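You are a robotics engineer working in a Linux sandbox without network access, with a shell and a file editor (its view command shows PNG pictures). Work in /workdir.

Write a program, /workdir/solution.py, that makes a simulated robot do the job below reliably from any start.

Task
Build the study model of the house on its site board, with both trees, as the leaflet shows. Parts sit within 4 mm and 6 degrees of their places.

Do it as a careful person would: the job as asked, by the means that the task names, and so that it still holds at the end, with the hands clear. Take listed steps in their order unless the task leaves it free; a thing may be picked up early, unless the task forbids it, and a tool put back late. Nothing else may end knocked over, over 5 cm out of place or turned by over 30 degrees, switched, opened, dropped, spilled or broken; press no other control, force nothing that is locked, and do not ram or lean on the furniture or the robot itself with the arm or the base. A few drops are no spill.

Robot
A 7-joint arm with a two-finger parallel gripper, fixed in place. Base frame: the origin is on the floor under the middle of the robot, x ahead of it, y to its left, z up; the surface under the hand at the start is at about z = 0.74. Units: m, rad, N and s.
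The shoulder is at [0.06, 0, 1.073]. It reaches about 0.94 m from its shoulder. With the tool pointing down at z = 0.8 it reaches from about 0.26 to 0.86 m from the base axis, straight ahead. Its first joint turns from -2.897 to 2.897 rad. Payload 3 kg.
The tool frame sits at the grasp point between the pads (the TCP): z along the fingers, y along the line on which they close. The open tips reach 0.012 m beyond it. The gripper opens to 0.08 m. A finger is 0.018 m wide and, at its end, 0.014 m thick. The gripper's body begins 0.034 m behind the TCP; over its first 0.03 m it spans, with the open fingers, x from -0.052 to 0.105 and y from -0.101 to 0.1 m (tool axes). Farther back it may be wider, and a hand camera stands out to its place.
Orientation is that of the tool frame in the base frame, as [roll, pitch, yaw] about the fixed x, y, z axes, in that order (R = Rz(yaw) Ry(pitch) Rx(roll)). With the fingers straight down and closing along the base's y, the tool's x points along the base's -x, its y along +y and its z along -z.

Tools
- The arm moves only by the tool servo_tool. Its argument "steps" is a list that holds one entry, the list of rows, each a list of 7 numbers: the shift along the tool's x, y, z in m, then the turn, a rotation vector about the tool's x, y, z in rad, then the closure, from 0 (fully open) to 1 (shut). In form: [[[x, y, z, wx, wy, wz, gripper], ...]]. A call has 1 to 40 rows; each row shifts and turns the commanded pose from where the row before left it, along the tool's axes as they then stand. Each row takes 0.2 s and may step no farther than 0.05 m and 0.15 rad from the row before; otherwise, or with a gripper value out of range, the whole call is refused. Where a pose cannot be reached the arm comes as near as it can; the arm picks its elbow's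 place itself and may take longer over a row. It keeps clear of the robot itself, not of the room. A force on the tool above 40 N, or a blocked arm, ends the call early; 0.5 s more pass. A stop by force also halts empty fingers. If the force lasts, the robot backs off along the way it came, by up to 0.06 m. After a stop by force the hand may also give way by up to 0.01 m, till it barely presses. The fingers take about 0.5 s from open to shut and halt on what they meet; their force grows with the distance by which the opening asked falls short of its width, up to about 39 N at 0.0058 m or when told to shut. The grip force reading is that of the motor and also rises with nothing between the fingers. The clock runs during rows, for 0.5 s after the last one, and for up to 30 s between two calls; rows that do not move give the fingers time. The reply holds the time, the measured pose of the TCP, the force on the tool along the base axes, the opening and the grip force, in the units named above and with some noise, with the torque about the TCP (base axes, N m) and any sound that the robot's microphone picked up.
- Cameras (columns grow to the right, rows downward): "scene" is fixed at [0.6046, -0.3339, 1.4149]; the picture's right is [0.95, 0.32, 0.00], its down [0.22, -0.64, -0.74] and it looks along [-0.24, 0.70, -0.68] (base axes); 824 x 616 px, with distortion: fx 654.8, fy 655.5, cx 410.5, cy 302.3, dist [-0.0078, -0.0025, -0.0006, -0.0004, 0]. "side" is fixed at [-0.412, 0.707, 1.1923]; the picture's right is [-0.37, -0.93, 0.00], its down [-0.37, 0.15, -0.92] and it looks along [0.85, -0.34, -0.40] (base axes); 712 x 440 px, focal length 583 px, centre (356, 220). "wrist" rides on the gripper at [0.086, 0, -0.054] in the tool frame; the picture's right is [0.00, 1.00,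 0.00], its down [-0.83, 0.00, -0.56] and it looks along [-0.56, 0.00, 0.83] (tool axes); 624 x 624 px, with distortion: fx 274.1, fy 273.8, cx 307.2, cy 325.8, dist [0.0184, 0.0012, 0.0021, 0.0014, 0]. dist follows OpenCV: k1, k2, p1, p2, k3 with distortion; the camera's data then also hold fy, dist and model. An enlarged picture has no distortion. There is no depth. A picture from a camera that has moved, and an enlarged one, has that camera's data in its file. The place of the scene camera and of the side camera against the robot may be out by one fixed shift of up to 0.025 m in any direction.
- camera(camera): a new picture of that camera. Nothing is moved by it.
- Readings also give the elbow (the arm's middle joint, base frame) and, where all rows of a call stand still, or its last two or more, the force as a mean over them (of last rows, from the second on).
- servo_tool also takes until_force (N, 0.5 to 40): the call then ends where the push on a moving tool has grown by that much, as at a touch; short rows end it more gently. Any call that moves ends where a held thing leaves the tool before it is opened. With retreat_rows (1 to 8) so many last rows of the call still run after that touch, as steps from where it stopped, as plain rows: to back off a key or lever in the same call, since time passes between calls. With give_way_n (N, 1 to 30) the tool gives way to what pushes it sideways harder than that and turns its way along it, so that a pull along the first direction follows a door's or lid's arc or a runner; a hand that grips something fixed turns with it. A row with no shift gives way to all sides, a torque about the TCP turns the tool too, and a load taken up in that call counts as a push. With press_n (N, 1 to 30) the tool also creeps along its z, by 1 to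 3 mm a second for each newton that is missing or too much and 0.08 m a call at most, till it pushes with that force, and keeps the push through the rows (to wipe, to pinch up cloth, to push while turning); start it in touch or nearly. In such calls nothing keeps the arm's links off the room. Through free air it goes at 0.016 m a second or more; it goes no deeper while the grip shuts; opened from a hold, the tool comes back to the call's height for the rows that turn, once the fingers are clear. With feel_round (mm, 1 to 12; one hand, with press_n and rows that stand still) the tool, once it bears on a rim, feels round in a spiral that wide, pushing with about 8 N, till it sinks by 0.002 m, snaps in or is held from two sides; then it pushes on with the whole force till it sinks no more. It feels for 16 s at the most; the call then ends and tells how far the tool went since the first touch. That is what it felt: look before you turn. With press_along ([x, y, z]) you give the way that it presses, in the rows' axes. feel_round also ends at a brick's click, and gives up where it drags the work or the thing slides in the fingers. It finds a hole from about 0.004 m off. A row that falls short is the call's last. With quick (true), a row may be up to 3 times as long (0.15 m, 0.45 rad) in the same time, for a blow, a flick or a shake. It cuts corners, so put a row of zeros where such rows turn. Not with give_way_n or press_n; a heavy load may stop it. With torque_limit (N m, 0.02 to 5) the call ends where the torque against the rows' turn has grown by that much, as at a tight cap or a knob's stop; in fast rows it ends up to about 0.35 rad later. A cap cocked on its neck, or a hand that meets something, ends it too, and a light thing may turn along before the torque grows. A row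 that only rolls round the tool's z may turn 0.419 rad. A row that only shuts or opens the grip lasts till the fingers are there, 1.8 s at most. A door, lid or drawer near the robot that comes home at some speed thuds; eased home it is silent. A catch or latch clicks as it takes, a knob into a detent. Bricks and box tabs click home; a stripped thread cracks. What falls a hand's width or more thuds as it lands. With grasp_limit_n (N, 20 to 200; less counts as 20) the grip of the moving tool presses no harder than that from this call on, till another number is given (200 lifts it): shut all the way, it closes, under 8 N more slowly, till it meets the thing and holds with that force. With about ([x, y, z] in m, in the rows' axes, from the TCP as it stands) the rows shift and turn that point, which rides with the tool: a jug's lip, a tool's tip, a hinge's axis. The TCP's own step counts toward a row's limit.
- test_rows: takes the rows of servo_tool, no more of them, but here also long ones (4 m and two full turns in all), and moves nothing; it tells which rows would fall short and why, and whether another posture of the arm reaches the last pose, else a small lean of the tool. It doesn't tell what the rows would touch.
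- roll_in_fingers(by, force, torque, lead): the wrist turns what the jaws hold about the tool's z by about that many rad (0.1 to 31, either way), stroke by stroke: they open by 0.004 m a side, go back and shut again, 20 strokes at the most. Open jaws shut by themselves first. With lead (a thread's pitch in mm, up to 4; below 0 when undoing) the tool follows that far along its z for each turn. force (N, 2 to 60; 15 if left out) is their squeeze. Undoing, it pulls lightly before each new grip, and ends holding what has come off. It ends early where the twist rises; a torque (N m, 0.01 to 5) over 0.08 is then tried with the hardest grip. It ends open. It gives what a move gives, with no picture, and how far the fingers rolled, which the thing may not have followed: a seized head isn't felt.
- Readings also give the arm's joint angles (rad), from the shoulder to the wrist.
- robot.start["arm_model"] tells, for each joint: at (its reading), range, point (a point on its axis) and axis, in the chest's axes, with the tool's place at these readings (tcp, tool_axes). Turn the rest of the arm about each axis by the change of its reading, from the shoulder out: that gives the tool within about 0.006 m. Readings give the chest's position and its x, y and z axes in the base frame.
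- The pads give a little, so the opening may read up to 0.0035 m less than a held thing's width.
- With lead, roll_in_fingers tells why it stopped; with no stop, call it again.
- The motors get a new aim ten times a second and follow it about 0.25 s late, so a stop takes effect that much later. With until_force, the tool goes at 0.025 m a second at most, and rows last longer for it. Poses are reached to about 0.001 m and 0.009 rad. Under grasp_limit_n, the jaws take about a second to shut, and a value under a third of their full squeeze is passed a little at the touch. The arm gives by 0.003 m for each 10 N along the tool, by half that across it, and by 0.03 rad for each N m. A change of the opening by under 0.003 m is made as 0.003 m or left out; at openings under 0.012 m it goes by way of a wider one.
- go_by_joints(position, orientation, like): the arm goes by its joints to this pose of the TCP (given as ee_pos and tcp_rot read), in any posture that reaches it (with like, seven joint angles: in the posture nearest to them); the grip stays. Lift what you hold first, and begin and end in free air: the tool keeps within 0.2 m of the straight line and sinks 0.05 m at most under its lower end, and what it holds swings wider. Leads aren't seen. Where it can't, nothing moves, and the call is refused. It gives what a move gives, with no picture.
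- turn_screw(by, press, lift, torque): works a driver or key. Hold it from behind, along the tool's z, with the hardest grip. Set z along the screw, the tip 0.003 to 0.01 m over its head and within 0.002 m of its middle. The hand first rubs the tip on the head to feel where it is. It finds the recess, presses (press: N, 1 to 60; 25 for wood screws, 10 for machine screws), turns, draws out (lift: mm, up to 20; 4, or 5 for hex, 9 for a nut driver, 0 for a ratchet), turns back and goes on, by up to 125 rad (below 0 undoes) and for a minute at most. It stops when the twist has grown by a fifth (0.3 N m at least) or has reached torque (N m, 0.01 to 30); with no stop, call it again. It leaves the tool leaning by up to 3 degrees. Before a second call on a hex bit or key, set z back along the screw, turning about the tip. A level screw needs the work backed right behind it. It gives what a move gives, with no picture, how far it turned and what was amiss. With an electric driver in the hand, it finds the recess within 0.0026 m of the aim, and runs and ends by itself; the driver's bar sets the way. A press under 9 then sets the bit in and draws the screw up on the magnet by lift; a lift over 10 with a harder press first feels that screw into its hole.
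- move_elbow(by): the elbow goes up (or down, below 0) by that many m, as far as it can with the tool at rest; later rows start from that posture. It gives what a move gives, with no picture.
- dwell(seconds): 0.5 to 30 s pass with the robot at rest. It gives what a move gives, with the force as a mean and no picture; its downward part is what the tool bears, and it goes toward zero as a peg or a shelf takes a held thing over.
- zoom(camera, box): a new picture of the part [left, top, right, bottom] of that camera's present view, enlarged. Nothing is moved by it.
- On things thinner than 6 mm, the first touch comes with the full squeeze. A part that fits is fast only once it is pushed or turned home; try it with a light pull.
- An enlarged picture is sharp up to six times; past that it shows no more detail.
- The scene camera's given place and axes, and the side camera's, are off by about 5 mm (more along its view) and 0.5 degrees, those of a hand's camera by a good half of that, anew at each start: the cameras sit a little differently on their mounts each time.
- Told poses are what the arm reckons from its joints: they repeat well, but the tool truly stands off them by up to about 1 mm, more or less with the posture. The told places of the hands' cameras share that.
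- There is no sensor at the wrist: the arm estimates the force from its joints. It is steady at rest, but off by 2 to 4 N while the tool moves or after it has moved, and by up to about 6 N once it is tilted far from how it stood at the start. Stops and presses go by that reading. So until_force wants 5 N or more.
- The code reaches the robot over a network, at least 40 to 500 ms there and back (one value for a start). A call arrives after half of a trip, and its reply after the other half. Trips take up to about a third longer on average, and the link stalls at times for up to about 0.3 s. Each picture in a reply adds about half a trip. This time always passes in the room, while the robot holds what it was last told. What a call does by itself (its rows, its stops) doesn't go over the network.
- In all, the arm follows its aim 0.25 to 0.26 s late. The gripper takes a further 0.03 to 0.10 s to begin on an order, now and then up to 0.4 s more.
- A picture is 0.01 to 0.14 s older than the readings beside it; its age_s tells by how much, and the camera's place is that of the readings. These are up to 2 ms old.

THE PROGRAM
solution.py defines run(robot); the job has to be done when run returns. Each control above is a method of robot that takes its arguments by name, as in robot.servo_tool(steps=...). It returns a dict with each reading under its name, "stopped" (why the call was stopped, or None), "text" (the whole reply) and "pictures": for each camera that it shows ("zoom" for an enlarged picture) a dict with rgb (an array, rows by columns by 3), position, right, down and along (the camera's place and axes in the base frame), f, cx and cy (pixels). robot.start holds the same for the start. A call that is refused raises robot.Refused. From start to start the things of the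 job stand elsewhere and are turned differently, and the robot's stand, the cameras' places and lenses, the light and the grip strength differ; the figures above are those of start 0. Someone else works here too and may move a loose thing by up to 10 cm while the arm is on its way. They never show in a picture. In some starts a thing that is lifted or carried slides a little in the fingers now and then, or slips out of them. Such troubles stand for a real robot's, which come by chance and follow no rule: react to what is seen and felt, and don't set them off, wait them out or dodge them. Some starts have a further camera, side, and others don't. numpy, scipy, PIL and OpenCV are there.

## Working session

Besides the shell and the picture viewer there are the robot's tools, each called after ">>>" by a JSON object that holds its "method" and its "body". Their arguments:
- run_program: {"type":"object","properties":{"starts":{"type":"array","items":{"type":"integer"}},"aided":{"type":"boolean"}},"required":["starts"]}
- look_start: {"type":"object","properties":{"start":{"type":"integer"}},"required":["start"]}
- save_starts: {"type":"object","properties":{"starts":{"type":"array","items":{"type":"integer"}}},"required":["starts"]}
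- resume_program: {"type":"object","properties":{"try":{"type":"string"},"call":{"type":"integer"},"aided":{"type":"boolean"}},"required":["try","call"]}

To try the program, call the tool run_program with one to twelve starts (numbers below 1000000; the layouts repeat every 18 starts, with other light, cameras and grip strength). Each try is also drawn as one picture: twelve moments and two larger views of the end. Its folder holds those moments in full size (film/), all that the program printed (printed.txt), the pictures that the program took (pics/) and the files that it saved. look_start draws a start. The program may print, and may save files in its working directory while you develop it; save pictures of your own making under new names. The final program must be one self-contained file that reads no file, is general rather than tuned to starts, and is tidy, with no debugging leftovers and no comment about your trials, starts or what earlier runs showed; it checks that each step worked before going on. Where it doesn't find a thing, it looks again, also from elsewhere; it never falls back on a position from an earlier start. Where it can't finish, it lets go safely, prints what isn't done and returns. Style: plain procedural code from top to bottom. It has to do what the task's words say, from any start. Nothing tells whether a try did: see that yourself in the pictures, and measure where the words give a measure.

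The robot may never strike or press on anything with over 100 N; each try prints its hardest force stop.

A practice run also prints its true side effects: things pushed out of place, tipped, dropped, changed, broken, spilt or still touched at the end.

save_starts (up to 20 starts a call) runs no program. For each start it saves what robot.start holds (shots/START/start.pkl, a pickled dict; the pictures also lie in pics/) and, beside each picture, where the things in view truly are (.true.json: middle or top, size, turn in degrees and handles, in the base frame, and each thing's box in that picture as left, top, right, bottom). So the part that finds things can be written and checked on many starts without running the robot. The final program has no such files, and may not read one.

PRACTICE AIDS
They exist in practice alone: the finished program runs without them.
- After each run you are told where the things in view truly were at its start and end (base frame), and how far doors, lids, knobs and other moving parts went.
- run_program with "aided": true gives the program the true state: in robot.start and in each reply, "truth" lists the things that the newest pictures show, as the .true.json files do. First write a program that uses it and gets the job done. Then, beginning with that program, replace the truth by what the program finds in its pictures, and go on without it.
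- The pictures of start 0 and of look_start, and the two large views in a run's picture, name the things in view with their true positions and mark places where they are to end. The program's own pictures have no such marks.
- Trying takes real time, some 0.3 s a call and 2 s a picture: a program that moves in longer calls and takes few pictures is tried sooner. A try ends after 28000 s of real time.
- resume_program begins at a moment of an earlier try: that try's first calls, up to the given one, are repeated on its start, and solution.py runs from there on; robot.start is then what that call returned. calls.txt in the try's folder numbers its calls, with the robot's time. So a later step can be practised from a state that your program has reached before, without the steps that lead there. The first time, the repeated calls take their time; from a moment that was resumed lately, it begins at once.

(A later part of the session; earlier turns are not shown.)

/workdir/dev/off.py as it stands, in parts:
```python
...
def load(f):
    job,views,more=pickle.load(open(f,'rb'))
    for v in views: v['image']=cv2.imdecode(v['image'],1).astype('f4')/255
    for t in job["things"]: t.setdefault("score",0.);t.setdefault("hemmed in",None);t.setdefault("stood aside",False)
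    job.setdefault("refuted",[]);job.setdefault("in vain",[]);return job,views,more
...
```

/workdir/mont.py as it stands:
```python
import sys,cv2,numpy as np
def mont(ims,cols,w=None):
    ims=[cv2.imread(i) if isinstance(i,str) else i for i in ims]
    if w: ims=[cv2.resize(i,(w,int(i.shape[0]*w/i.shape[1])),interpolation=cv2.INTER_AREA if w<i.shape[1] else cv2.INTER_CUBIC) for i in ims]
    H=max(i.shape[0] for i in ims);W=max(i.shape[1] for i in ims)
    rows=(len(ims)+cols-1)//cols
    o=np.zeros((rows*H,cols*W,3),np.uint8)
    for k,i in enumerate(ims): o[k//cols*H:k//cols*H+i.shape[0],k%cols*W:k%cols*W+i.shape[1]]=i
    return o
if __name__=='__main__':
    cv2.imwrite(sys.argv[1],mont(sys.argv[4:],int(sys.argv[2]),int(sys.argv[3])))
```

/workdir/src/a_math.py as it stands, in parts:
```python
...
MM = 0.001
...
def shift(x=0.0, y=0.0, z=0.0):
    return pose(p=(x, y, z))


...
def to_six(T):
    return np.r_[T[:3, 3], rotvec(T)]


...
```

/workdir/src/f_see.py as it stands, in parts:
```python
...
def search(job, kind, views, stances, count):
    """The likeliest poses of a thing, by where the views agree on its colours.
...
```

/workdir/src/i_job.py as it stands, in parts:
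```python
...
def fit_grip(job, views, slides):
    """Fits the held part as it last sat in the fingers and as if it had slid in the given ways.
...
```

```bash
cd /workdir && cat src/g_find.py src/h_hold.py
```

```text
def set_pose(thing, T, sigma=ON_A_TOP, base=(), anchor=None):
    """Sets a thing's pose. It rides on the base chain, and fits move it about the anchor."""
    anchor = shift(*apply(T, SHAPES[thing["kind"]]["centre"])) if anchor is None else anchor
    thing["link"].update(link(inv(where({"chain": base})) @ anchor, sigma))
    thing["offset"].update(link(inv(anchor) @ T))
    thing["chain"] = [*base, thing["link"], thing["offset"]]


def centre_of(thing):
    return apply(where(thing), SHAPES[thing["kind"]]["centre"])


def overlaps(job, thing, T, share=0.025):
    """Tells whether the thing, in this pose, would share that much of its room with the table or a known thing.

    The wall rack looks much the same either way round, so a wall may stand anywhere in it.
    """
    shape = SHAPES[thing["kind"]]
    core = apply(T, shape["skin"][::2, :3] - 2 * MM * shape["skin"][::2, 3:6])
    sunk = thing is not job["board"] and core[:, 2].min() < job["table"] - 2 * MM
    racked = thing["kind"].endswith("wall") and T[2, 2] > 0.99 and T[2, 3] > job["table"] + RACK_FLOOR / 2
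    return sunk or any(inside(SHAPES[other["kind"]], apply(inv(where(other)), core)).mean() > share
                       for other in known(job) if other is not thing and not (racked and other["kind"] == "wall rack"))


def best_views(views, thing, others, count):
    """The views that show the most of the thing."""
    lines = [(view, outline(view, thing, others)) for view in views]
    worth = [np.sqrt(line["scale"]) @ (1 - 0.8 * burnt_out(view, line["pixels"])) for view, line in lines]
    return [views[k] for k in np.argsort(worth)[::-1][:count] if worth[k] > 0]


def try_pose(job, thing, views, T, sigma, reach):
    """Fits the thing from a pose that is out by up to the reach (mm). Returns how well its edges fit, and where."""
    set_pose(thing, T, sigma)
    views = best_views(views, thing, known(job), 3 + (sigma == ANYHOW))
    fit(views, [thing], [thing["link"]], known(job), [step for step in (20, 12, 7, 4, 2.5, 1.5) if step <= reach])
    return agreement(views, thing, known(job))[0], where(thing)


def try_guess(job, thing, views, T, sigma, reach):
    """Like try_pose, for a place where the thing has not been seen yet: colours, room and past errors count too."""
    score, T = try_pose(job, thing, views, T, sigma, reach)
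    best = best_views(views, thing, known(job), 3) if score > 0.3 else []
    witnesses = sum(agreement([view], thing, known(job))[1] > 0.06 for view in best
                    if in_picture(view, project(view, centre_of(thing))[0]))
    if witnesses < min(2, len(views)) or overlaps(job, thing, T):
        return 0.0, T
    refuted = any(kind == thing["kind"] and apart(kind, T, other) < 3 * MM for kind, other in job["refuted"])
    return score * colour_match(best, thing, known(job)) - 0.15 * refuted, T


def follow(job, thing, views):
    """Fits a thing afresh where it was last seen. Tells whether it is still there."""
    before = where(thing)
    score, T = try_pose(job, thing, views, before, NEAR_A_TOP, 4)
    for sigma in (NEAR_A_TOP, ANYHOW):
        if score < 0.75:
            score, T = best_of([(score + 0.05, T), try_pose(job, thing, views, before, sigma, 7)])
    note(job, "follow", thing["kind"], score, to_six(inv(before) @ T) * 1000)  #dbg
    thing["found"] = score > 0.6
    set_pose(thing, T if thing["found"] else before)
    return thing["found"]


@functools.lru_cache(maxsize=None)
def lookalikes(kind):
    """The quarter and half turns after which a thing fills nearly the same room, yet does not look quite the same."""
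    shape, chosen = SHAPES[kind], [np.eye(4)]
    for T in [about(shape["middle"], pose(R)) for R in Rotation.create_group("O").as_matrix()]:
        if (inside(shape, apply(T, shape["points"]), 6 * MM).mean() > 0.8
                and all(apart(kind, T, other) > 1 * MM for other in chosen)):
            chosen.append(T)
    return chosen[1:]


def best_fit(job, thing, views, guesses, sigma=ON_A_TOP, enough=SURE, tries=0):
    """Fits the thing from each guess, and leaves it in the pose that is borne out best. Tells whether that will do.

    While it has tries left and no good fit, it starts again from near the best few.
    """
    kind, shape = thing["kind"], SHAPES[thing["kind"]]
    before = where(thing) if thing["chain"] else None
    results = [(0.0, before)]
    for reach, T in itertools.product((4, max(7, shape["radius"] / MM / 4)), guesses):
        if best_of(results)[0] < 0.88:
            results.append(try_guess(job, thing, views, T, sigma, reach))
    score, T = best_of(results)
    for reach, flip in itertools.product((4, 7), lookalikes(kind)):
        if score > 0.3 and (sigma == ANYHOW or norm((T @ flip - T)[2]) < 0.1):
            results.append(try_guess(job, thing, views, T @ flip, sigma, reach))
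    while len(results) < tries and 0.3 < best_of(results)[0] < 0.88:
        for T, flip in itertools.product(best_few(kind, results, 5, 4 * MM), [np.eye(4)] * 2 + lookalikes(kind)):
            jolt = about(shape["middle"], from_six(np.random.normal(0, sigma)))
            results.append(try_guess(job, thing, views, T @ flip @ jolt, sigma, 7))
    score, T = best_of(results)
    if guesses and score: note(job, "fit", thing["kind"], SCORES[:3], np.sort([r[0] for r in results])[::-1][:3], T[:3, 3] * 1000, "up", T[2, :3]); SCORES.clear()  #dbg
    thing.update({"score": score, "found": score > (0.5 if kind in FURNISHINGS else enough), "hemmed in": None})
    if thing["found"] or before is not None:
        set_pose(thing, T if thing["found"] else before)
    else:
        thing["chain"] = []
    return thing["found"]


def rack_places(job, kind):
    """The poses in which a known rack would hold a part of this kind, or a rack of this kind the known parts."""
    places = []
    for (rack, ending, x, y), other in itertools.product(RACK_SLOTS, known(job)):
        slot = shift(x * MM, y * MM, RACK_FLOOR)
        if other["kind"] == rack and kind.endswith(ending):
            places.append(where(other) @ slot)
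        elif kind == rack and other["kind"].endswith(ending) and where(other)[2, 3] > job["table"] + 3 * MM:
            places += [twin @ inv(slot) for twin in twins(other["kind"], where(other))]
    return sorted(places, key=lambda T: -sum(apart(kind, T, other) < 0.015 for other in places))[:5]


def find(job, thing, views, sigma=ON_A_TOP):
    """Looks for a thing all over the views."""
    kind, shape = thing["kind"], SHAPES[thing["kind"]]
    if kind == "leaflet":
        facing = turn(z=to_polar(job, where(job["board"]))[0] - PI / 2 - 1.0) @ shift(z=2 * MM) @ turn(x=LEAFLET_LEAN)
        return best_fit(job, thing, views, search(job, kind, views, [(facing, 2.0)], 4))
    if best_fit(job, thing, views, rack_places(job, kind)):
        return True
    levels = (0, RACK_FLOOR) if kind.endswith(("wall", "column")) else (0,)
    guesses = [search(job, kind, views, [(shift(z=level), 2 * PI / shape["symmetry"])], 4) for level in levels]
    return best_fit(job, thing, views, sum(guesses, []), sigma)


def look_down_from(job, bearing, distance, roll, lean=0.0, points=None):
    """Takes the hand high over the table and returns a list with the wrist camera's view from there."""
    goal = from_polar(job, bearing, np.clip(distance, 0.34, 0.66), job["table"] + 0.31, roll, 0.0, lean)
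    return look(job, "wrist", points) if travel(job, goal) else []


def find_board(job):
    """Looks from above wherever the fixed cameras suggest a board, and then all along the table."""
    board, places = job["board"], []
    for name in job["fixed"]:
        places += [to_polar(job, T)[:2] for T in search(job, board["kind"], look(job, name), [(np.eye(4), 2 * PI)], 1)]
    start = to_polar(job, job["hand"])
    places += [(start[0] + offset, 0.5) for offset in (0.0, 0.5, -0.5)]
    for bearing, distance in places:
        views = look_down_from(job, bearing, distance - 0.08, 0.0)
        if views and find(job, board, views, (0.01, 0.01, 0.005, 0.01, 0.01, 0.15)):
            return
    raise RuntimeError("the site board was not found")


def calibrate_wrist(job):
    """Views the board from four sides to learn how the wrist camera sits. Returns the wide views taken meanwhile."""
    board, wide, close = job["board"], [], []
    bearing, distance = to_polar(job, where(board))[:2]
    for roll, lean, back in ((0.0, 0.0, 0.06), (PI / 2, 0.3, 0.04), (-PI / 2, 0.3, 0.04), (-PI, 0.0, 0.02)):
        views = look_down_from(job, bearing + back * np.sin(roll) / distance, distance - back * np.cos(roll), roll, lean)
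        wide += views
        close += look(job, "wrist", around(board, 5 * MM)) if views else []
    results = []
    for T in [shift(*where(board)[:2, 3], job["table"]) @ turn(z=yaw_of(where(board)) + half) for half in (0, PI)]:
        for one in [job["mount"]] + [view["chain"][0] for view in close]:
            one["T"] = one["prior"]
        set_pose(board, T, (0.01, 0.01, 0.3 * MM, 0, 0, 0.1))
        fit(close, [board], [job["mount"], board["link"]], [], (45, 30, 20, 12, 8, 5, 3))
        fit(close, [board], [job["mount"], board["link"]] + [view["chain"][0] for view in close], [], (2, 1.5))
        results.append((agreement(close, board, [])[0], where(board), job["mount"]["T"]))
    score, T, job["mount"]["T"] = best_of(results)
    require(score > 0.75, "the views of the site board do not agree")
    job["table"] = T[2, 3]
    set_pose(board, T)
    fit(close, [board], [board["link"]] + [view["chain"][0] for view in close], [], (2, 1.5))
    note(job, "mount", to_six(inv(job["mount"]["prior"]) @ job["mount"]["T"]) * 1000, "table", job["table"] * 1000, np.array([r[0] for r in results]))  #dbg
    dump(job, "calib", close)  #dbg
    return wide


def calibrate_fixed(job):
    """Learns how the fixed cameras truly sit, by the known things. A camera is trusted once the board fits well."""
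    board = job["board"]
    for name, camera in job["fixed"].items():
        views, results = look(job, name, around(board, 0.06)), [(0.85, camera["T"])]
        offsets = [np.zeros(3)] if name in job["trusted"] else [np.zeros(3), *0.013 * ring(6), *0.026 * ring(12)]
        for T in [camera["T"] @ shift(*offset) for offset in offsets]:
            camera["T"] = T
            fit(views, known(job), [camera], known(job), (3, 2, 1.5) if name in job["trusted"] else (12, 8, 5, 3, 2, 1.5))
            score, seen = agreement(views, board, known(job))
            results.append((score * (seen > 0.15), camera["T"]))
            if score > 0.93:
                break
        score, camera["T"] = best_of(results)
        if score > 0.85:
            job["trusted"].add(name)
        note(job, name, to_six(inv(camera["prior"]) @ camera["T"]) * 1000, np.array([r[0] for r in results]))  #dbg


def fixed_views(job, points=None, names=("scene", "side")):
    """New views of those fixed cameras whose true place is known."""
    return [view for name in names if name in job["trusted"] for view in look(job, name, points)]


def close_views(job, points):
    """A new view of the wrist camera round the points, and one of the scene camera if the former is dazzled."""
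    return look(job, "wrist", points) + fixed_views(job, points, ["scene"] if job["casts"]["wrist"][2] > -0.1 else [])


def survey(job):
    """Finds the board, learns the cameras' places by it, and looks for all the other things."""
    find_board(job)
    views = calibrate_wrist(job)
    calibrate_fixed(job)
    bearing = to_polar(job, where(job["board"]))[0]
    for offset in (-0.55, 0.55):
        views += look_down_from(job, bearing + offset, 0.55, 0.0) + fixed_views(job, names=["scene"])
    dump(job, "survey", views)  #dbg
    find_top(job, views)
    for thing in 2 * job["things"][1:]:
        if thing["score"] < 0.8:
            thing["found"] = False
            find(job, thing, views)
    calibrate_fixed(job)


def new_thing(kind):
    return {"kind": kind, "link": {}, "offset": {}, "chain": [], "found": False, "score": 0.0, "step": None,
            "stood aside": False, "hemmed in": None}


def new_job(robot):
    start = robot.start
    hand = pose(Rotation.from_euler("xyz", start["tcp_rot"]).as_matrix(), start["ee_pos"])
    mount = inv(hand) @ told_camera(start["pictures"]["wrist"])
    shoulder = np.add(start["chest position"], start["arm_model"]["point"][1])
    things = [new_thing(kind) for kind in ("site board", *FURNISHINGS, *PARTS)]
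    job = {"robot": robot, "things": things, "board": things[0], "held": None, "table": TABLE_HEIGHT,
           "shoulder": shoulder, "top": shoulder[:2] + ring(16)[:, :2],
           "rolls": np.array(start["arm_model"]["range"][6]), "aim": hand, "aim_doubt": np.eye(6), "closure": 0.0,
           "told_mount": mount, "mount": link(mount, [4 * MM] * 3 + [0.008] * 3), "casts": {}, "trusted": set(), "refuted": [], "in vain": [],
           "trouble": "no hold brings the part to its seat",
           "fixed": {name: link(told_camera(picture), [0.02] * 3 + [0.01] * 3)
                     for name, picture in start["pictures"].items() if name != "wrist"}}
    right = unit(np.multiply(start["pictures"]["scene"]["right"], [1, 1, 0]))
    job["axes"] = np.array([right, np.cross(UP, right)])
    take_reading(job, start)
    return job


# ---------------------------------------------------------------- choosing a hold

def face_holds(shape, axis, low, high, swings):
    """The holds on one pair of parallel faces, which only the soft pads may touch: the tool's poses and their costs."""
    runs = [[(low + high) / 2] if k == axis else spaced(*shape["bounds"][:, k], MM) for k in range(3)]
    points = np.array(list(itertools.product(*runs)))

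    def sides(margin):
        across = np.eye(3)[axis] * ((high - low) / 2 + margin)
        return inside(shape, points + across).astype(int) + inside(shape, points - across)

    points = points[sides(-2 * MM) > 0]
    jutting = sides(0.2 * MM) > 0
    faces = (sides(-0.2 * MM) == 2) & ~jutting
    centre = np.where(np.arange(3) == axis, (low + high) / 2, shape["centre"])
    tools, shares = [], []
    for frame in pose(np.roll(np.eye(3), 1 - axis, axis=1), centre) @ swings:
        x, _, z = apply(inv(frame), points).T
        for side in np.arange(-12, 13) * max(2 * MM, np.abs(x).max() / 12):
            deepest = (z - 15.7 * MM * jutting)[np.abs(x - side) < 10 * MM].min(initial=1) + 1.5 * MM
            on_pad = z[faces & (np.abs(x - side) < 8 * MM)]
            for depth in deepest - np.array([0, 2, 4, 6]) * MM:
                share = np.sum(on_pad < depth + 11.5 * MM) / PAD_AREA
                if share > 0.14:
                    tools.append(frame @ shift(side, 0, depth))
                    shares.append(share)
    tools, shares = np.reshape(tools, (-1, 4, 4)), np.array(shares)
    lever = norm(tools[:, :3, 3] - shape["centre"], axis=1) + norm(tools[:, :2, 3] - shape["centre"][:2], axis=1)
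    return tools, 0.3 / shares - 1.7 * shares + lever / 0.08 - 0.7 * np.log(1 + faces.sum())


@functools.lru_cache(maxsize=None)
def holds(kind):
    """All ways to hold a part: the tool's poses in the part's frame, the widths, and how poor each hold is."""
    shape, found = SHAPES[kind], []
    swings = np.array([turn(y=k * PI / 24) @ turn(z=flip) for k in range(48) for flip in (0, PI)])
    for height, radius in shape["balls"]:
        tools = np.concatenate([twin @ swings @ shift(z=-5.5 * MM) for twin in twins(kind, shift(z=height))])
        found.append((tools, np.full(len(tools), 2 * radius), np.zeros(len(tools))))
    boxes = [*shape["boxes"], shape["bounds"]] if len(shape["boxes"]) else []
    for axis, low, high in sorted({(axis, *box[:, axis].round(5)) for box in boxes for axis in range(3)}):
        if high - low < WIDEST - PLAY:
            tools, costs = face_holds(shape, axis, low, high, swings)
            found.append((tools, np.full(len(tools), high - low), costs))
    tools, widths, costs = (np.concatenate(column) for column in zip(*found))
    return tools, widths, costs - costs.min()


def ramp(value, easy, limit):
    """A cost that grows from 0 at the easy value to 1 at the limit, and is infinite beyond."""
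    share = np.maximum((value - easy) / (limit - easy), 0)
    return np.where(share > 1, np.inf, share ** 2)


def awkwardness(job, tools, widths):
    """How badly each of many tool poses suits the arm.

    That is infinite out of reach, where the hand meets the table, and where the wrist leans out into the room.
    It is high where the hand has already been in vain.
    """
    polar = to_polar(job, tools)
    flange = tools[:, :3, 3] - 0.212 * tools[:, :3, 2] - job["shoulder"]
    along = (flange * tools[:, :3, 2]).sum(1)
    stretch = np.hypot(along, norm(np.cross(flange, tools[:, :3, 2]), axis=1) - 0.088)
    spare_roll = np.ptp(job["rolls"]) / 2 - np.abs(polar[:, 3] - job["rolls"].mean())
    lean = np.arccos(np.clip(-tools[:, 2, 2], -1, 1))
    room = inland(np.vstack([job["top"], job["shoulder"][:2]]), tools[:, :3, 3] - 0.3 * tools[:, :3, 2])
    lowest = (tools[:, 2, 3] + (tools[:, 2, :3] @ hand_shape(0.0)["corners"].T).min(1)
              - np.abs(tools[:, 2, 1]) * (widths + PLAY) / 2)
    tried = sum(norm((tools - T) * [1, 1, 1, 40], axis=(1, 2)) < 0.5 for T in job["in vain"])
    return (3 * tried + 3 * lean + ramp(lean, 0.5, 1.1) + ramp(stretch, 0.66, 0.715) + ramp(stretch, 0.22, 0.14)
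            + ramp(spare_roll, 0.5, 0.1) + np.where(lean > 0.4, ramp(room, 0.05, -0.03), 0)
            + np.where(lowest < job["table"] + (-MM if job["held"] else 1.5 * MM), np.inf, 0))


def crowding(points, own_points, tool, width):
    """How near the hand comes to other things when it stands round a part; infinite where it would touch."""
    hand = hand_shape(round(width + PLAY, 3))
    if gap(own_points, hand, tool, 2 * MM) < 1.5 * MM:
        return np.inf
    return 2 * float(ramp(gap(points, hand, tool, 10 * MM), 10 * MM, 1.2 * MM))


def blindness(job, tool, backdrop):
    """How much of the held part the cameras would not see in this tool pose, or not see before the bare table."""
    part = job["held"]
    points = apply(tool @ inv(job["hand_link"]["T"]) @ where(part), SHAPES[part["kind"]]["skin"][::7, :3])
    solids = [(SHAPES[thing["kind"]], where(thing), 4 * MM * backdrop) for thing in known(job) if thing is not part]
    solids.append((hand_shape(round(part["width"], 3)), tool, 0))
    shares = []
    for camera in [tool @ job["mount"]["T"]] + [job["fixed"][name]["T"] for name in job["trusted"]]:
        eye = camera[:3, 3]
        ends = eye + (points - eye) * np.clip((job["table"] - eye[2]) / (points[:, 2:] - eye[2]), 1, 5 if backdrop else 1)
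        aside = abs(unit(eye - tool[:3, 3]) @ tool[:3, 1])
        shares.append((1 - hidden(eye, ends, solids).mean()) * (min(1, 0.1 + 2 * aside) if backdrop and shares else 1))
    return 1.7 - shares[0] - 0.7 * max(shares[1:], default=0)


def prospects(job, kind, targets):
    """For each target pose, how awkward the further moves between them would be until the part stands upright."""
    values = np.array([0.0 if T[2, 2] > 0.9 else 99.0 for T in targets])
    if values.any():
        grips, widths, costs = holds(kind)
        table = np.array([awkwardness(dict(job, held=None), T @ grips, widths) for T in targets])
        for _ in range(3):
            values = np.minimum(values, 2 + (table + costs + (table + values[:, None]).min(0)).min(1))
    return values


def choose_hold(job, part, targets, without=()):
    """The best hold by which the part gets to one of the target poses: its grip, width and target, or None."""
    T, own = where(part), SHAPES[part["kind"]]["points"][:0 if job["held"] else None]
    if job["held"]:
        grips, widths, costs = (inv(T) @ job["hand_link"]["T"])[None], np.array([part["width"]]), np.zeros(1)
    else:
        grips, widths, costs = holds(part["kind"])
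        costs = costs + awkwardness(job, T @ grips, widths)
        grips, widths, costs = (column[np.isfinite(costs)] for column in (grips, widths, costs))
    totals = np.array([costs + awkwardness(job, target @ grips, widths) + later
                       for target, later in zip(targets, prospects(job, part["kind"], targets))])
    points = obstacles(job, [part, *without])
    near = [points[norm(points[:, :2] - place[:2, 3], axis=1) < 0.3] for place in [*targets, T]]
    taken, put = {0} if job["held"] else set(), set()
    for _ in range(4000 if totals.size else 0):
        t, g = np.unravel_index(totals.argmin(), totals.shape)
        start, end = T @ grips[g], targets[t] @ grips[g]
        if not np.isfinite(totals[t, g]):
            break
        if g not in taken:
            taken.add(g)
            totals[:, g] += crowding(near[-1], apply(T, own), start, widths[g])
        elif (t, g) not in put:
            put.add((t, g))
            totals[t, g] += crowding(near[t], apply(targets[t], own), end, widths[g])
            totals[t, g] += blindness(job, shift(z=HOVER) @ end, False) if job["held"] else 0
        else:
            alike = np.einsum("nij,ij->n", grips[:, :3, :3], grips[g, :3, :3]) > 2.99
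            way = [] if job["held"] else route(job, job["aim"], start) + [shift(z=0.1) @ start]
            if way and not in_reach(job, way):
                totals[:, alike] = np.inf
            elif not in_reach(job, way + route(job, way[-1] if way else job["aim"], end)):
                totals[t, alike] = np.inf
            else:
                if len(targets) > 1 or targets[0] is not T and norm(targets[0] - T) > 1e-9: note(job, "hold", part["kind"], len(taken), len(put), totals[t, g], "at", grips[g][:3, 3] * 1000, "w", widths[g] * 1000, "pick", to_polar(job, start)[[1, 3, 4, 5]], "put", to_polar(job, end)[[1, 3, 4, 5]])  #dbg
                return {"grip": grips[g], "width": widths[g], "target": targets[t], "cost": totals[t, g]}
    note(job, "NO HOLD", part["kind"], totals.shape, len(taken), len(put))  #dbg
    return None


def choose_push(job, part, without=()):
    """The best stroke by which the shut fingertips push the part toward more room.

    Returns the tool's poses at its start, abreast of the part's centre and at its end, or None.
    """
    T, hand, strokes = where(part), hand_shape(0.0), []
    own, centre, points = apply(T, SHAPES[part["kind"]]["points"]), centre_of(part), obstacles(job, [part, *without])
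    heights = np.arange(own[:, 2].min() + 3 * MM, own[:, 2].max(), 3 * MM)
    beside = KDTree(points[points[:, 2] > heights[0]])
    stances = np.array([shift(0, side * MM, height) @ turn(z=k * PI / 2) @ turn(y=PI + lean) @ shift(z=-12 * MM)
                        for side in (-12, -6, 0, 6, 12) for height in heights
                        for k in range(4) for lean in (0, 0.4, -0.4)])
    for way in STROKE * ring(48):
        if not any(overlaps(job, part, shift(*share * way) @ T) for share in (0.25, 0.5, 0.75, 1)):
            room = np.minimum(beside.query(own + way)[0], 0.04).mean() + min(inland(job["top"], centre + way), 0.1)
            tools = shift(*centre[:2]) @ turn(z=np.arctan2(way[1], way[0])) @ stances
            costs = awkwardness(job, tools, 0.0) + (tools[:, 2, 3] + np.abs(stances[:, 1, 3]) - 3 * room) / 0.01
            strokes += [(cost, tool, way) for cost, tool in zip(costs, tools) if np.isfinite(cost)]
    for _, tool, way in sorted(strokes, key=lambda stroke: stroke[0]):
        if gap(own, hand, shift(z=2 * MM) @ tool) > 0 or gap(points, hand, tool) < 1.2 * MM:
            continue
        start = tool
        while gap(own, hand, start) < 3 * MM:
            start = shift(*-way / 20) @ start
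        if (all(gap(points, hand, shift(*share * way) @ start) > 1.2 * MM for share in (0, 0.33, 0.67, 1))
                and in_reach(job, route(job, job["aim"], start) + [shift(*way) @ start])):
            return start, tool, shift(*way) @ start
    return None


def bare_places(job, count):
    """The middles of the widest bare stretches of the table that are in easy reach."""
    cell, chosen = 0.01, []
    corner, bare = top_grid(job, cell)
    cells = ((obstacles(job, [job["held"]])[:, :2] - corner) / cell).astype(int)
    bare[tuple(cells[np.all((cells >= 0) & (cells < bare.shape), axis=1)].T)] = 0
    places = np.argwhere(bare) * cell + corner
    room = cv2.distanceTransform(bare, cv2.DIST_L2, 5)[bare > 0] * cell
    strain = np.maximum(np.abs(norm(places - job["shoulder"][:2], axis=1) - 0.5) - 0.15, 0)
    worth = np.minimum(room, 0.13) - 0.3 * strain
    for _ in range(count):
        chosen.append(shift(*places[worth.argmax()], job["table"]))
        worth[norm(places - chosen[-1][:2, 3], axis=1) < 0.1] = -1
    return chosen


def free_spots(job, part):
    """Poses on the table in which the part can be set aside."""
    points, bounds = obstacles(job, [part]), solid(SHAPES[part["kind"]]["bounds"])
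    spots = [place @ turn(z=k * PI / 4) @ rest
             for place, k, rest in itertools.product(bare_places(job, 4), range(8), rests_of(part["kind"]))]
    return [T for T in spots if inland(job["top"], apply(T, bounds["corners"])).min() > 0 and gap(points, bounds, T) > 0.02]


def rests_of(kind):
    """The ways in which a part rests safely on a level top, with its centre over the origin."""
    shape, rests = SHAPES[kind], []
    tips = [turn(x=k * PI / 2) for k in range(4)] + [turn(y=PI / 2), turn(y=-PI / 2)]
    for height, radius in shape["balls"]:
        tips = [np.eye(4)] + twins(kind, turn(x=np.arccos((radius - shape["rods"][0, 2]) / height)))[::3]
    for tip in tips @ shift(*-shape["centre"]):
        points = apply(tip, shape["points"])
        depth = -points[:, 2].min()
        sole = points[points[:, 2] < MM - depth, :2]
        if len(shape["balls"]) or min(*sole.max(0), *-sole.min(0)) > 0.05 * depth:
            rests.append(shift(z=depth) @ tip)
    return rests
```

```bash
cd /workdir && cat dev/dbg.py dev/noside.py; ls runs/048_start218 | head -20; grep -n "step 12" runs/048_start218/log.txt | head; awk '/step 12 /{f=1} f' runs/048_start218/log.txt | grep -v "carry board\|hold \|short" | cut -c1-230 | head -48
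```

```text
import pickle, time  #dbg
np.set_printoptions(precision=2, suppress=True, linewidth=200)  #dbg
T0 = time.time()  #dbg
def note(job, *words):  #dbg
    with open("log.txt", "a") as f: print("%4.0f %5.1f #%d" % (time.time() - T0, job["reading"]["time_s"], job.get("count", 0)), *[round(float(w), 2) if isinstance(w, (float, np.floating)) else w for w in words], file=f)  #dbg
def pack(view):  #dbg
    return dict(view, image=cv2.imencode(".png", (view["image"] * 255).round().astype(np.uint8))[1])  #dbg
def dump(job, name, views, **more):  #dbg
    with open("%03d_%s.pkl" % (job.get("count", 0), name), "wb") as f: pickle.dump(({k: v for k, v in job.items() if k != "robot"}, [pack(v) for v in views], more), f)  #dbg
def true_slide(job):  #dbg
    tr, part = job.get("truth"), job["held"]  #dbg
    tr = tr.get("things", []) if isinstance(tr, dict) else tr  #dbg
    c = apply(where(part), SHAPES[part["kind"]]["middle"])  #dbg
    near = [t for t in tr or [] if "centre" in t and part["kind"].split()[0] in t["name"] and norm(t["centre"] - c) < 0.03]  #dbg
    return "TRUE %s" % (job["hand"][:3, :3].T @ (near[0]["centre"] - c) * 1000).round(1) if near else ""  #dbg
SCORES = []  #dbg
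_new_job = new_job
def new_job(robot):
    job = _new_job(robot)
    if colour_cast(robot.start["pictures"]["wrist"]["rgb"].astype(np.float32) / 255)[2] < 0:
        job["fixed"].pop("side", None)
        print("no side camera")
    return job
010_calib.pkl
019_ready.pkl
022_gauge.pkl
024_confirm.pkl
026_confirm.pkl
029_ready.pkl
032_gauge.pkl
034_confirm.pkl
036_confirm.pkl
039_ready.pkl
042_gauge.pkl
044_confirm.pkl
046_confirm.pkl
049_ready.pkl
051_inspect.pkl
054_gauge.pkl
056_confirm.pkl
058_confirm.pkl
061_ready.pkl
063_inspect.pkl
243:1026 774.1 #181 === step 12 beam 1
332:1378 1086.8 #235 === step 12 beam 2
422:1830 1382.5 #290 === step 12 beam 3
1026 774.1 #181 === step 12 beam 1
1035 783.6 #184 follow beam 0.97 [-0.17  0.6   0.07 -0.01  1.17 -0.09]
1036 787.3 #184 closed 9.5 27.9 [1.2, 0.3, 1.2] [ 0.04  0.14 -0.31  1.58 -3.18 -5.79]
1046 792.9 #185 grip [0.78 0.81 0.89] [ 0.34  0.04  0.17  0.27 -0.77  1.07] best [ 0.08  2.08 -1.6 ] 
1046 792.9 #185 SLID? 0.78 0.89
1055 798.4 #187 grip [0.98 0.99 0.35 0.45 0.47 0.58 0.46 0.99 0.99 0.39 0.42 0.46 0.51 0.99 0.61 0.99] [ 0.44 -0.05  0.34 -3.69 -2.51  0.85] best [ 0.26  1.79 -4.51] 
1061 804.7 #188 grip [0.84 0.84 0.83] [  0.16  -0.01   1.87 -19.44  -4.24  -0.06] best [-0.05  2.23 -2.4 ] 
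1063 806.0 #189 grip [0.86 0.89 0.9 ] [  0.17  -0.03   1.87 -19.69  -4.05   0.14] best [ 0.1   2.13 -2.11] 
1065 806.0 #190 gauge [ 0.78  0.64 15.3  -0.39 -1.96  3.67] board [0.23 0.11 0.44] [0.82 0.97 0.96 0.96]
1074 816.6 #190 settle 7 [ 0.04  0.07 -0.12]
1080 822.8 #190 BLOCKED 15.95 left 3.75 4.0:-0.2,-0.1,4.7 F1 6.3:-0.2,-0.1,7.2 F2 8.7:-0.2,0.2,9.7 F1 11.0:-0.1,0.2,11.6 F2 13.3:-0.1,-0.3,11.9 F6 15.6:0.0,-1.1,12.2 F10
1091 830.4 #192 grip [0.99 0.99 0.33 0.47 0.47 0.6  0.47 0.99 0.99 0.34 0.38 0.46 0.5  0.47 0.94 0.99] [  0.28  -0.02   1.98 -21.29  -3.23   0.02] best [ 0.25  2.08 -3.33] 
1097 836.5 #193 grip [0.89 0.9  0.79] [  0.06  -0.04   2.13 -27.44  -2.75   0.14] best [ 0.05  2.15 -1.74] 
1099 837.7 #194 grip [0.85 0.86 0.93] [  0.21  -0.     2.23 -28.02  -3.94   0.03] best [ 0.11  3.1  -2.33] 
1102 837.7 #195 gauge [ 0.94  0.73 14.51 -5.16 -2.01  1.99] board [-0.06  0.08 -0.82] [0.81 0.98 0.95 0.98]
1109 848.6 #195 settle 7 [ 0.02 -0.01  0.08]
1117 854.8 #195 BLOCKED 14.79 left 2.39 4.0:-0.2,0.2,4.2 F2 6.1:-0.1,0.1,6.8 F2 8.3:-0.1,0.2,9.3 F2 10.4:-0.1,0.0,10.3 F4 12.5:0.2,-0.4,12.0 F6 14.7:0.1,-0.6,12.4 F8
1129 862.5 #197 grip [0.98 0.99 0.38 0.43 0.62 0.62 0.5  0.93 0.99 0.39 0.41 0.46 0.46 0.99 0.62 0.99] [  0.37  -0.03   2.06 -29.51 -10.43  -0.18] best [  0.31   3.01 -26.27] 
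1135 869.1 #198 grip [0.93 0.92 0.93] [  0.28  -0.02   3.04 -33.64 -25.64  -0.85] best [  0.26   3.05 -24.6 ] 
1136 870.2 #199 grip [0.91 0.91 0.9 ] [  0.2   -0.03   3.04 -33.72 -25.71  -0.66] best [  0.18   3.04 -24.01] 
1138 870.2 #200 gauge [ 0.34 -0.09 14.83 -0.54 -3.74 -4.28] board [ 0.04 -0.09 -0.3 ] [0.86 0.98 0.95 0.98]
1142 875.2 #200 settle 3 [-0.1   0.03  0.13]
1147 880.6 #200 BLOCKED 14.66 left 5.06 4.0:-0.1,0.1,3.9 F2 6.1:-0.2,0.0,5.9 F2 8.2:-0.2,0.0,8.6 F1 10.3:-0.2,0.1,9.5 F3 12.4:-0.4,-0.1,9.6 F8
1157 887.9 #202 grip [0.99 0.98 0.35 0.5  0.58 0.61 0.38 0.99 0.98 0.37 0.48 0.46 0.48 0.98 0.93 0.99] [  0.35  -0.04   3.02 -34.33 -25.69  -0.11] best [  0.34   3.04 -25.43] 
1164 894.0 #203 grip [0.78 0.77 0.9 ] [  0.51   0.11   3.2  -35.51 -25.94   0.56] best [  0.17   5.95 -24.65] 
1166 895.2 #204 grip [0.79 0.78 0.93] [  0.43   0.07   3.18 -35.59 -26.27   0.7 ] best [  0.09   5.95 -23.92] 
1167 895.2 #205 gauge [ 0.19  0.36 13.6   3.4   3.12  5.52] board [0.12 0.05 0.18] [0.81 0.75 0.94 0.97]
1176 905.9 #205 settle 7 [ 0.04 -0.1   0.07]
1182 910.1 #205 BLOCKED 13.21 left 5.01 4.0:-0.3,0.2,3.7 F1 6.2:-0.3,0.2,6.2 F2 8.5:-0.5,0.1,7.0 F6 10.7:-0.7,0.0,8.2 F5
1191 917.4 #207 grip [0.88 0.98 0.38 0.43 0.56 0.59 0.49 0.93 0.86 0.35 0.5  0.48 0.47 0.86 0.63 0.86] [  0.5    0.05   3.35 -35.61 -30.52   1.4 ] best [  0.28   5.68 -49.51] 
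1196 922.1 #208 grip [0.96 0.97 0.97] [  0.26   0.     5.76 -32.18 -48.96  -1.57] best [  0.24   5.79 -48.87] 
1198 923.2 #209 grip [0.97 0.97 0.97] [  0.27  -0.04   5.74 -32.11 -49.47  -0.81] best [  0.25   5.83 -50.44] 
1199 923.2 #210 gauge [ 0.88 -0.33 14.24 -6.93 -1.58  3.94] board [-0.18  0.18 -0.07] [0.95 0.98 0.95 0.96]
1210 938.0 #210 settle 10 [ 0.06 -0.01  0.02]
1218 943.3 #210 BLOCKED 13.65 left 3.75 4.0:0.0,0.2,3.6 F2 6.3:0.0,0.1,6.1 F1 8.7:0.0,0.0,8.5 F2 11.0:0.1,0.1,9.8 F4 13.3:-0.3,0.0,9.9 F8
1227 949.2 #212 grip [0.99 0.99 0.3  0.45 0.49 0.6  0.49 0.98 0.99 0.35 0.47 0.49 0.57 0.85 0.94 0.99] [  0.32  -0.     5.75 -32.8  -50.21  -0.98] best [  0.31   5.85 -51.49] 
1232 954.0 #213 grip [0.97 0.97 0.97] [  0.26  -0.     5.89 -33.11 -50.71  -0.9 ] best [  0.25   5.81 -49.11] 
1233 955.2 #214 grip [0.97 0.97 0.97] [  0.26  -0.04   5.88 -32.99 -51.02  -0.49] best [  0.25   5.86 -50.29] 
1235 955.2 #215 gauge [ 0.44  0.37 13.84 -3.01 -1.59 -4.18] board [-0.   -0.25  0.44] [0.93 0.98 0.97 0.95]
1247 970.3 #215 settle 10 [0.09 0.12 0.1 ]
1253 975.5 #215 BLOCKED 13.43 left 2.23 4.0:0.1,0.1,3.5 F2 6.3:0.0,0.1,5.8 F1 8.6:0.1,0.2,8.1 F2 10.9:-0.2,0.0,9.4 F4 13.1:-0.6,0.5,11.2 F5
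1262 981.2 #217 grip [0.94 0.93 0.36 0.43 0.44 0.58 0.5  0.98 0.98 0.33 0.44 0.49 0.58 0.48 0.98 0.87] [  0.47   0.16   5.89 -33.51 -45.54  -4.32] best [  0.17   7.77 -24.32] 
1266 986.0 #218 grip [0.94 0.95 0.95] [  0.1    0.     7.73 -30.8  -23.9   -1.02] best [  0.11   7.58 -21.77] 
1268 987.2 #219 grip [0.96 0.96 0.96] [  0.1    0.02   7.78 -30.68 -23.86  -0.76] best [  0.09   7.71 -22.58] 
1269 987.2 #220 gauge [ 1.12 -0.5  13.95 -3.21 -6.07  2.01] board [-0.08  0.07 -0.23] [0.95 0.97 0.97 0.96]
1274 993.6 #220 settle 4 [0.04 0.1  0.12]
1280 998.9 #220 BLOCKED 14.58 left 4.88 4.0:0.0,-0.3,4.7 F2 6.1:-0.1,-0.2,6.4 F3 8.2:-0.1,-0.1,7.6 F2 10.3:-0.3,-0.1,9.6 F3 12.4:-0.4,-0.3,9.7 F6
1289 1004.5 #222 grip [0.98 0.98 0.32 0.39 0.49 0.58 0.48 0.98 0.98 0.36 0.36 0.49 0.61 0.51 0.93 0.98] [  0.14   0.03   7.79 -30.88 -23.32  -1.08] best [  0.12   7.8  -22.68] 
```

```bash
cd /workdir && cat > t50.py <<'E'
import glob,re,sys,numpy as np,collections
rows=collections.defaultdict(list)
for f in sorted(sum([glob.glob(f'runs/{p}_*/log.txt') for p in sys.argv[1:]],[])):
    kind=None;grip=None;g=False;n=0
    for l in open(f):
        m=re.search(r'=== step (\d+) (.*) (\d+)$',l)
        if m: kind=m.group(2);n=0
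        if ' grip [' in l:
            try: grip=np.array(re.findall(r'\[([^\]]*)\]',l)[1].split(),float)
            except: pass
        if ' gauge ' in l: g=True
        if g and (' BLOCKED ' in l or ' lower ' in l):
            left=float(re.search(r'left (\S+)',l).group(1))
            rows[kind].append(np.r_[grip,' lower ' in l,left,n]);g=False;n+=1
np.set_printoptions(precision=2,suppress=True,linewidth=200)
for k,r in rows.items():
    r=np.array(r);print(k,len(r),'ok %.2f'%r[:,6].mean(),'first ok %.2f'%r[r[:,8]==0,6].mean(),'rms',np.sqrt((r[:,:6]**2).mean(0)),'max roll',np.abs(r[:,3]).max(), 'yaw',np.abs(r[:,5]).max())
r=np.array(rows['beam'])
for a,b in((0,3),(3,6),(6,10),(10,15),(15,25),(25,99)):
    s=(np.abs(r[:,3])>=a)&(np.abs(r[:,3])<b);print(a,b,s.sum(),r[s,6].mean().round(2))
print(np.histogram(r[r[:,6]==0,7],np.arange(1.5,10,0.5)))
E
python3 t50.py 043 048 042 041 040 039 038; ls runs | cut -d_ -f1 | uniq -c | tail -14
```

```text
None 4 ok 1.00 first ok 1.00 rms [0.3  0.09 0.36 2.29 6.7  4.04] max roll 3.52 yaw 7.09
blue wall 43 ok 0.77 first ok 0.97 rms [ 1.62  0.12  1.28 13.15  9.92  7.94] max roll 31.75 yaw 23.66
red wall 36 ok 0.92 first ok 0.94 rms [0.32 0.13 0.21 3.59 2.11 3.2 ] max roll 7.04 yaw 8.1
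window wall 33 ok 0.94 first ok 0.97 rms [0.33 0.16 1.47 2.86 2.99 2.18] max roll 8.56 yaw 5.38
column 163 ok 0.79 first ok 0.83 rms [ 0.62  0.18  0.51  3.76  5.86 10.21] max roll 13.44 yaw 26.65
staircase 32 ok 1.00 first ok 1.00 rms [0.32 0.15 1.06 3.63 2.5  3.36] max roll 10.16 yaw 8.22
long slab 33 ok 0.97 first ok 0.97 rms [0.22 0.17 0.51 3.12 2.34 2.8 ] max roll 6.86 yaw 7.51
terrace slab 32 ok 1.00 first ok 1.00 rms [ 0.41  0.17  0.33  2.27 28.95  3.44] max roll 4.78 yaw 8.49
notched wall 65 ok 0.98 first ok 0.98 rms [0.27 0.16 0.92 3.6  1.14 2.62] max roll 8.91 yaw 8.33
beam 220 ok 0.46 first ok 0.44 rms [ 0.77  0.16  3.08 22.22 22.28  3.62] max roll 46.46 yaw 10.72
roof 50 ok 0.98 first ok 0.98 rms [0.31 0.28 0.21 2.81 2.35 2.35] max roll 7.69 yaw 5.36
tree 67 ok 0.94 first ok 0.94 rms [ 0.34  0.24  0.86 19.87  3.51  2.44] max roll 104.91 yaw 9.88
0 3 77 0.49
3 6 11 0.27
6 10 12 0.25
10 15 20 0.55
15 25 31 0.39
25 99 69 0.51
(array([ 3, 10, 15, 11, 14, 32, 24,  7,  0,  0,  0,  0,  0,  1,  0,  0]), array([1.5, 2. , 2.5, 3. , 3.5, 4. , 4.5, 5. , 5.5, 6. , 6.5, 7. , 7.5, 8. , 8.5, 9. , 9.5]))
      1 027
      1 028
      1 029
      1 030
      6 032
      1 034
      1 035
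      8 036
      1 038
      1 039
      1 040
     12 041
     12 043
     10 048
```

```bash
cd /workdir && cat > t51.py <<'E'
import glob,re,sys,numpy as np,collections
for f in sorted(sum([glob.glob(f'runs/{p}_*/log.txt') for p in sys.argv[1:]],[])):
    kind=None;grip=None;g=False;out=[]
    for l in open(f):
        m=re.search(r'=== step (\d+) (.*) (\d+)$',l)
        if m:
            kind=m.group(2)
            if kind=='beam': out.append('|')
        if ' grip [' in l:
            try: grip=np.array(re.findall(r'\[([^\]]*)\]',l)[1].split(),float)
            except: pass
        if ' gauge ' in l: g=True
        if g and (' BLOCKED ' in l or ' lower ' in l):
            left=float(re.search(r'left (\S+)',l).group(1));g=False
            if kind=='beam': out.append('%d:%s'%(grip[3],'ok' if ' lower ' in l else '%.1f'%left))
    print(f[5:-8],' '.join(out)[:330])
E
python3 t51.py 043 048
```

```text
043_start1 
043_start84 | 0:3.1 -10:3.0 -23:4.2 -25:4.6 -25:3.7 -26:4.1 -24:4.3 -21:4.3 -23:3.1 -22:4.0 | -1:ok | 0:ok
043_start86 | 0:3.0 15:ok | 0:ok
043_start88 | 0:3.5 -22:ok | 0:4.0 -19:4.2 -28:4.2 -32:3.1 -32:4.2 -30:4.7 -32:ok
043_start89 | 0:ok | | | | | 0:4.4 18:4.0 5:ok
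043_start90 | 0:ok | 0:ok
043_start91 | 11:2.8 12:2.6 13:ok | 0:ok
043_start92 | 0:4.9 -10:ok | 0:ok
043_start93 | 0:ok | 0:ok
043_start94 | 0:ok | 0:ok
043_start95 | 0:ok | -1:ok
043_start96 | 0:4.8 -12:3.9 -19:4.1 -23:ok | 0:5.2 12:ok
048_start1 | 0:4.8 11:ok | 2:ok
048_start203 | 0:3.2 -4:3.5 17:ok | 0:ok 5:4.0 7:ok 7:3.5 5:2.7 | | | 0:5.1 -2:ok
048_start215 | 0:5.3 -10:ok | 0:2.2 7:1.9 6:2.6 7:4.0 8:2.8 9:2.7 8:4.2 -1:3.8 -1:ok
048_start218 | -19:3.8 -28:2.4 -33:5.1 -35:5.0 -32:3.8 -32:2.2 -30:4.9 -28:4.4 -29:2.7 -34:3.6 | 0:1.5 -20:4.3 -29:4.4 -35:2.5 -39:4.2 -39:4.0 -41:4.9 -42:4.6 -41:2.1 -43:3.8 | -18:4.9 -26:ok | 0:4.7 -19:2.2 -34:4.7 -38:ok
048_start219 | 0:1.7 20:ok | 0:4.8 10:ok 13:4.2 19:4.5 20:4.3 15:ok
048_start243 | 0:ok | 0:ok
048_start244 | 0:ok | 0:4.2 -10:3.8 -17:4.2 -21:4.7 -24:4.9 -27:3.8 -27:5.2 -29:4.7 -29:4.6 -30:4.9 | 0:2.3 -11:ok
048_start247 | 0:ok | 0:3.9 -11:2.6 -13:4.6 -18:4.4 -2:ok
048_start257 | 0:2.3 41:ok 44:ok 42:ok 45:ok 46:3.4 45:ok 44:ok 42:ok 45:ok | 0:4.4 26:ok -3:4.5 23:ok 32:ok -4:3.0 22:ok 32:ok -4:2.9 22:ok | 0:4.6 28:ok 37:ok 38:ok 39:ok 42:ok 43:ok 40:ok 38:ok 39:ok | 0:4.4 26:ok 37:ok 38:ok 40:ok 42:ok 42:ok 40:ok 39:ok 39:10.9 | 0:4.5 34:ok -4:4.2 24:ok 33:ok 37:ok -4:ok | 0:3.9 15:3.2 22:ok
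048_start35 | 0:ok | 0:ok
```

```bash
cd /workdir && cat dev/off.py; cat v2.py | head -40; awk '/step 12 /{f=1} f' runs/048_start257/log.txt | grep -v "carry board\|hold \|short" | cut -c1-250 | head -16
```

```text
import sys,glob,json,os;sys.path[:0]=['/workdir']
from mont import mont
_f=sorted(glob.glob('/workdir/src/*.py'));_f.insert(1,'/workdir/dev/dbg.py')
for _x in _f: exec(compile(open(_x).read(),_x,'exec'))
def note(job,*w): print('   ',*[round(float(x),2) if isinstance(x,(float,np.floating)) else x for x in w])
def dump(*a,**k): pass
KN={'site board':'site board','window wall':'window wall','red wall':'red wall','blue wall':'blue wall','model column':'column','model staircase':'staircase','long floor slab':'long slab','terrace slab':'terrace slab','notched wall':'notched wall','roof beam':'beam','roof slab':'roof'}
def truth(s):
    th={}
    for f in glob.glob(f'/workdir/shots/{s%18}/pics/*.true.json'):
        for t in json.load(open(f))['things']: th[(t['name'],tuple(t['centre']))]=t
    return [(KN[t['name']],shift(*t['centre'][:2],t['foot_top_z'][0])@turn(z=np.radians(t['yaw']))) for t in th.values()]
def load(f):
    job,views,more=pickle.load(open(f,'rb'))
    for v in views: v['image']=cv2.imdecode(v['image'],1).astype('f4')/255
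    for t in job["things"]: t.setdefault("score",0.);t.setdefault("hemmed in",None);t.setdefault("stood aside",False)
    job.setdefault("refuted",[]);job.setdefault("in vain",[]);return job,views,more
def draw(view,things,others=None,k=1):
    im=(view['image'][...,::-1]*255).astype('u1').copy()
    if k>1: im=cv2.resize(im,None,fx=k,fy=k,interpolation=cv2.INTER_CUBIC)
    for t in things:
        l=outline(view,t,others or things)
        for q,c in zip(l['pixels'],l['vague']): cv2.circle(im,tuple((((q+.5)*k-.5)*16).round().astype(int)),13,(255,0,0) if c else (0,0,255),-1,cv2.LINE_AA,4)
    return im
class Fake:
    Refused=ValueError
    def __init__(s,n): s.start=pickle.load(open(f'/workdir/shots/{n}/start.pkl','rb'))
    def zoom(s,camera,box): return {'pictures':{'zoom':s.start['pictures'][camera]}}
    def test_rows(s,steps): return {}
exec(open('dev/off.py').read())
# usage: v2.py cols run/prefix[:views][@kind] ... ; crops round the kind's nearest thing if given
ims=[]
for a in sys.argv[2:]:
    a,_,kind=a.partition('@');f,_,sel=a.partition(':');raw='r' in sel;sel=sel.replace('r','')
    job,V,m=load(sorted(glob.glob(f'runs/{f}*.pkl'))[0])
    K=[t for t in job['things'] if t['chain']]
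    for i,v in enumerate(V):
        if sel and str(i) not in sel: continue
        k=3 if kind else 1
        im=draw(v,[] if raw else K,k=k)
        if kind:
            t=min([t for t in K if t['kind'].startswith(kind)],key=lambda t:norm(where(t)[:3,3]-job['hand'][:3,3]))
            p=project(v,around(t,.012))[0]*k;c=(p.min(0)+p.max(0))/2;r=np.ptp(p,axis=0).max()/2
            im=cv2.getRectSubPix(im,(int(2*r),int(2*r)),tuple(c))
        ims.append(im)
for i,im in enumerate(ims): cv2.imwrite(f'/tmp/v{i}.png',im)
n=int(sys.argv[1])
os.system('python3 mont.py /tmp/o.png %d %d '%(n,min(700,1500//n))+' '.join(f'/tmp/v{i}.png' for i in range(len(ims))))
 970 745.3 #144 === step 12 beam 1
 973 750.0 #144 HOME [ 0.86 -0.55 -0.88  2.5  -0.48  1.06 -0.22] [-0.24 -0.35  0.16  2.52  0.07  0.96 -0.65]
 981 764.0 #147 follow beam 0.99 [-2.86 -0.08  0.51 -0.04  0.34 -2.39]
 983 768.2 #147 closed 9.3 42.3 [-2.0, -0.5, 0.1] [-0.78 -0.25  0.51 -1.55 -2.65 -2.03]
 995 778.7 #148 grip [0.84 0.85 0.83] [-0.42  0.08  0.08  0.18 -0.3  -0.72] best [-0.54  0.31 -2.71] 
 997 780.6 #149 grip [0.85 0.88 0.87] [-0.42  0.05  0.07 -0.01 -0.34  0.06] best [ -1.31   2.45 -27.92] 
 999 780.6 #150 gauge [-1.14  0.99 15.73  2.47  3.32 -0.5 ] board [-0.33 -0.92  0.77] [0.86 0.99 0.89 0.95]
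1015 800.5 #150 settle 11 [-0.15 -0.02 -0.1 ]
1024 808.3 #150 BLOCKED 15.32 left 2.32 4.0:0.1,-0.1,3.5 F-1 6.2:0.0,-0.8,5.9 F-1 8.4:0.1,0.1,7.9 F0 10.7:0.1,0.0,10.4 F2 12.9:0.3,-0.1,11.4 F4 15.1:-0.1,0.2,13.0 F6
1038 816.4 #152 grip [0.97 0.98 0.38 0.24 0.52 0.48 0.84 0.39 0.98 0.38 0.27 0.42 0.36 0.59 0.98 0.98] [ 0.14  0.19  0.08  4.28 -2.95 -4.78] best [ -0.83   3.28 -20.  ] 
1047 823.7 #153 grip [0.76 0.91 0.9 ] [ -1.2   -0.11   3.38  27.82 -20.56  -7.17] best [-0.65  1.46  4.83] 
1047 823.7 #153 SLID? 0.76 0.91
1057 830.0 #155 grip [0.98 0.97 0.35 0.38 0.5  0.48 0.84 0.6  0.84 0.33 0.27 0.43 0.37 0.84 0.97 0.98] [ -0.9    0.36   3.32  30.34 -19.95  -0.97] best [ -0.96   3.54 -18.78] 
1065 837.2 #156 grip [0.73 0.87 0.88] [ -1.32  -0.08   3.56  36.34 -19.62  -6.99] best [-0.89  2.6  21.02] 
1065 837.2 #156 SLID? 0.73 0.88
1075 843.5 #158 grip [0.97 0.97 0.38 0.35 0.49 0.49 0.87 0.57 0.97 0.39 0.25 0.52 0.37 0.84 0.97 0.97] [ -0.97   0.38   3.56  38.3  -19.05  -1.33] best [ -1.     3.61 -19.66] 
```

```bash
cd /workdir && cat > t52.py <<'E'
exec(open('dev/off.py').read())
def note(*a): pass
import random
fs=sorted(glob.glob('runs/04[38]_*/*inspect.pkl'));random.seed(1);random.shuffle(fs)
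out=[]
for f in fs[:150]:
    job,V,m=load(f);part=job['held']
    if part['kind']!='column': continue
    part['in hand']=inv(part['nominal'])
    firm,sl,T=fit_grip(job,V,[shift(z=2*MM)])
    if firm<0.9 or sl>firm+0.01: continue
    for v in V[1:]:
        out.append((v['name'],f[5:-12],to_six(v['chain'][1]['T'])[:2]*1000))
for n in('scene','side'):
    a=np.array([o[2] for o in out if o[0]==n]);print(n,len(a),a.mean(0),a.std(0),np.abs(a).max(0))
E
timeout 550 python3 t52.py
```

```text
scene 43 [ 0.02 -0.47] [0.43 0.32] [1.04 1.2 ]
side 17 [-0.01 -0.25] [0.46 0.3 ] [0.78 0.99]
```

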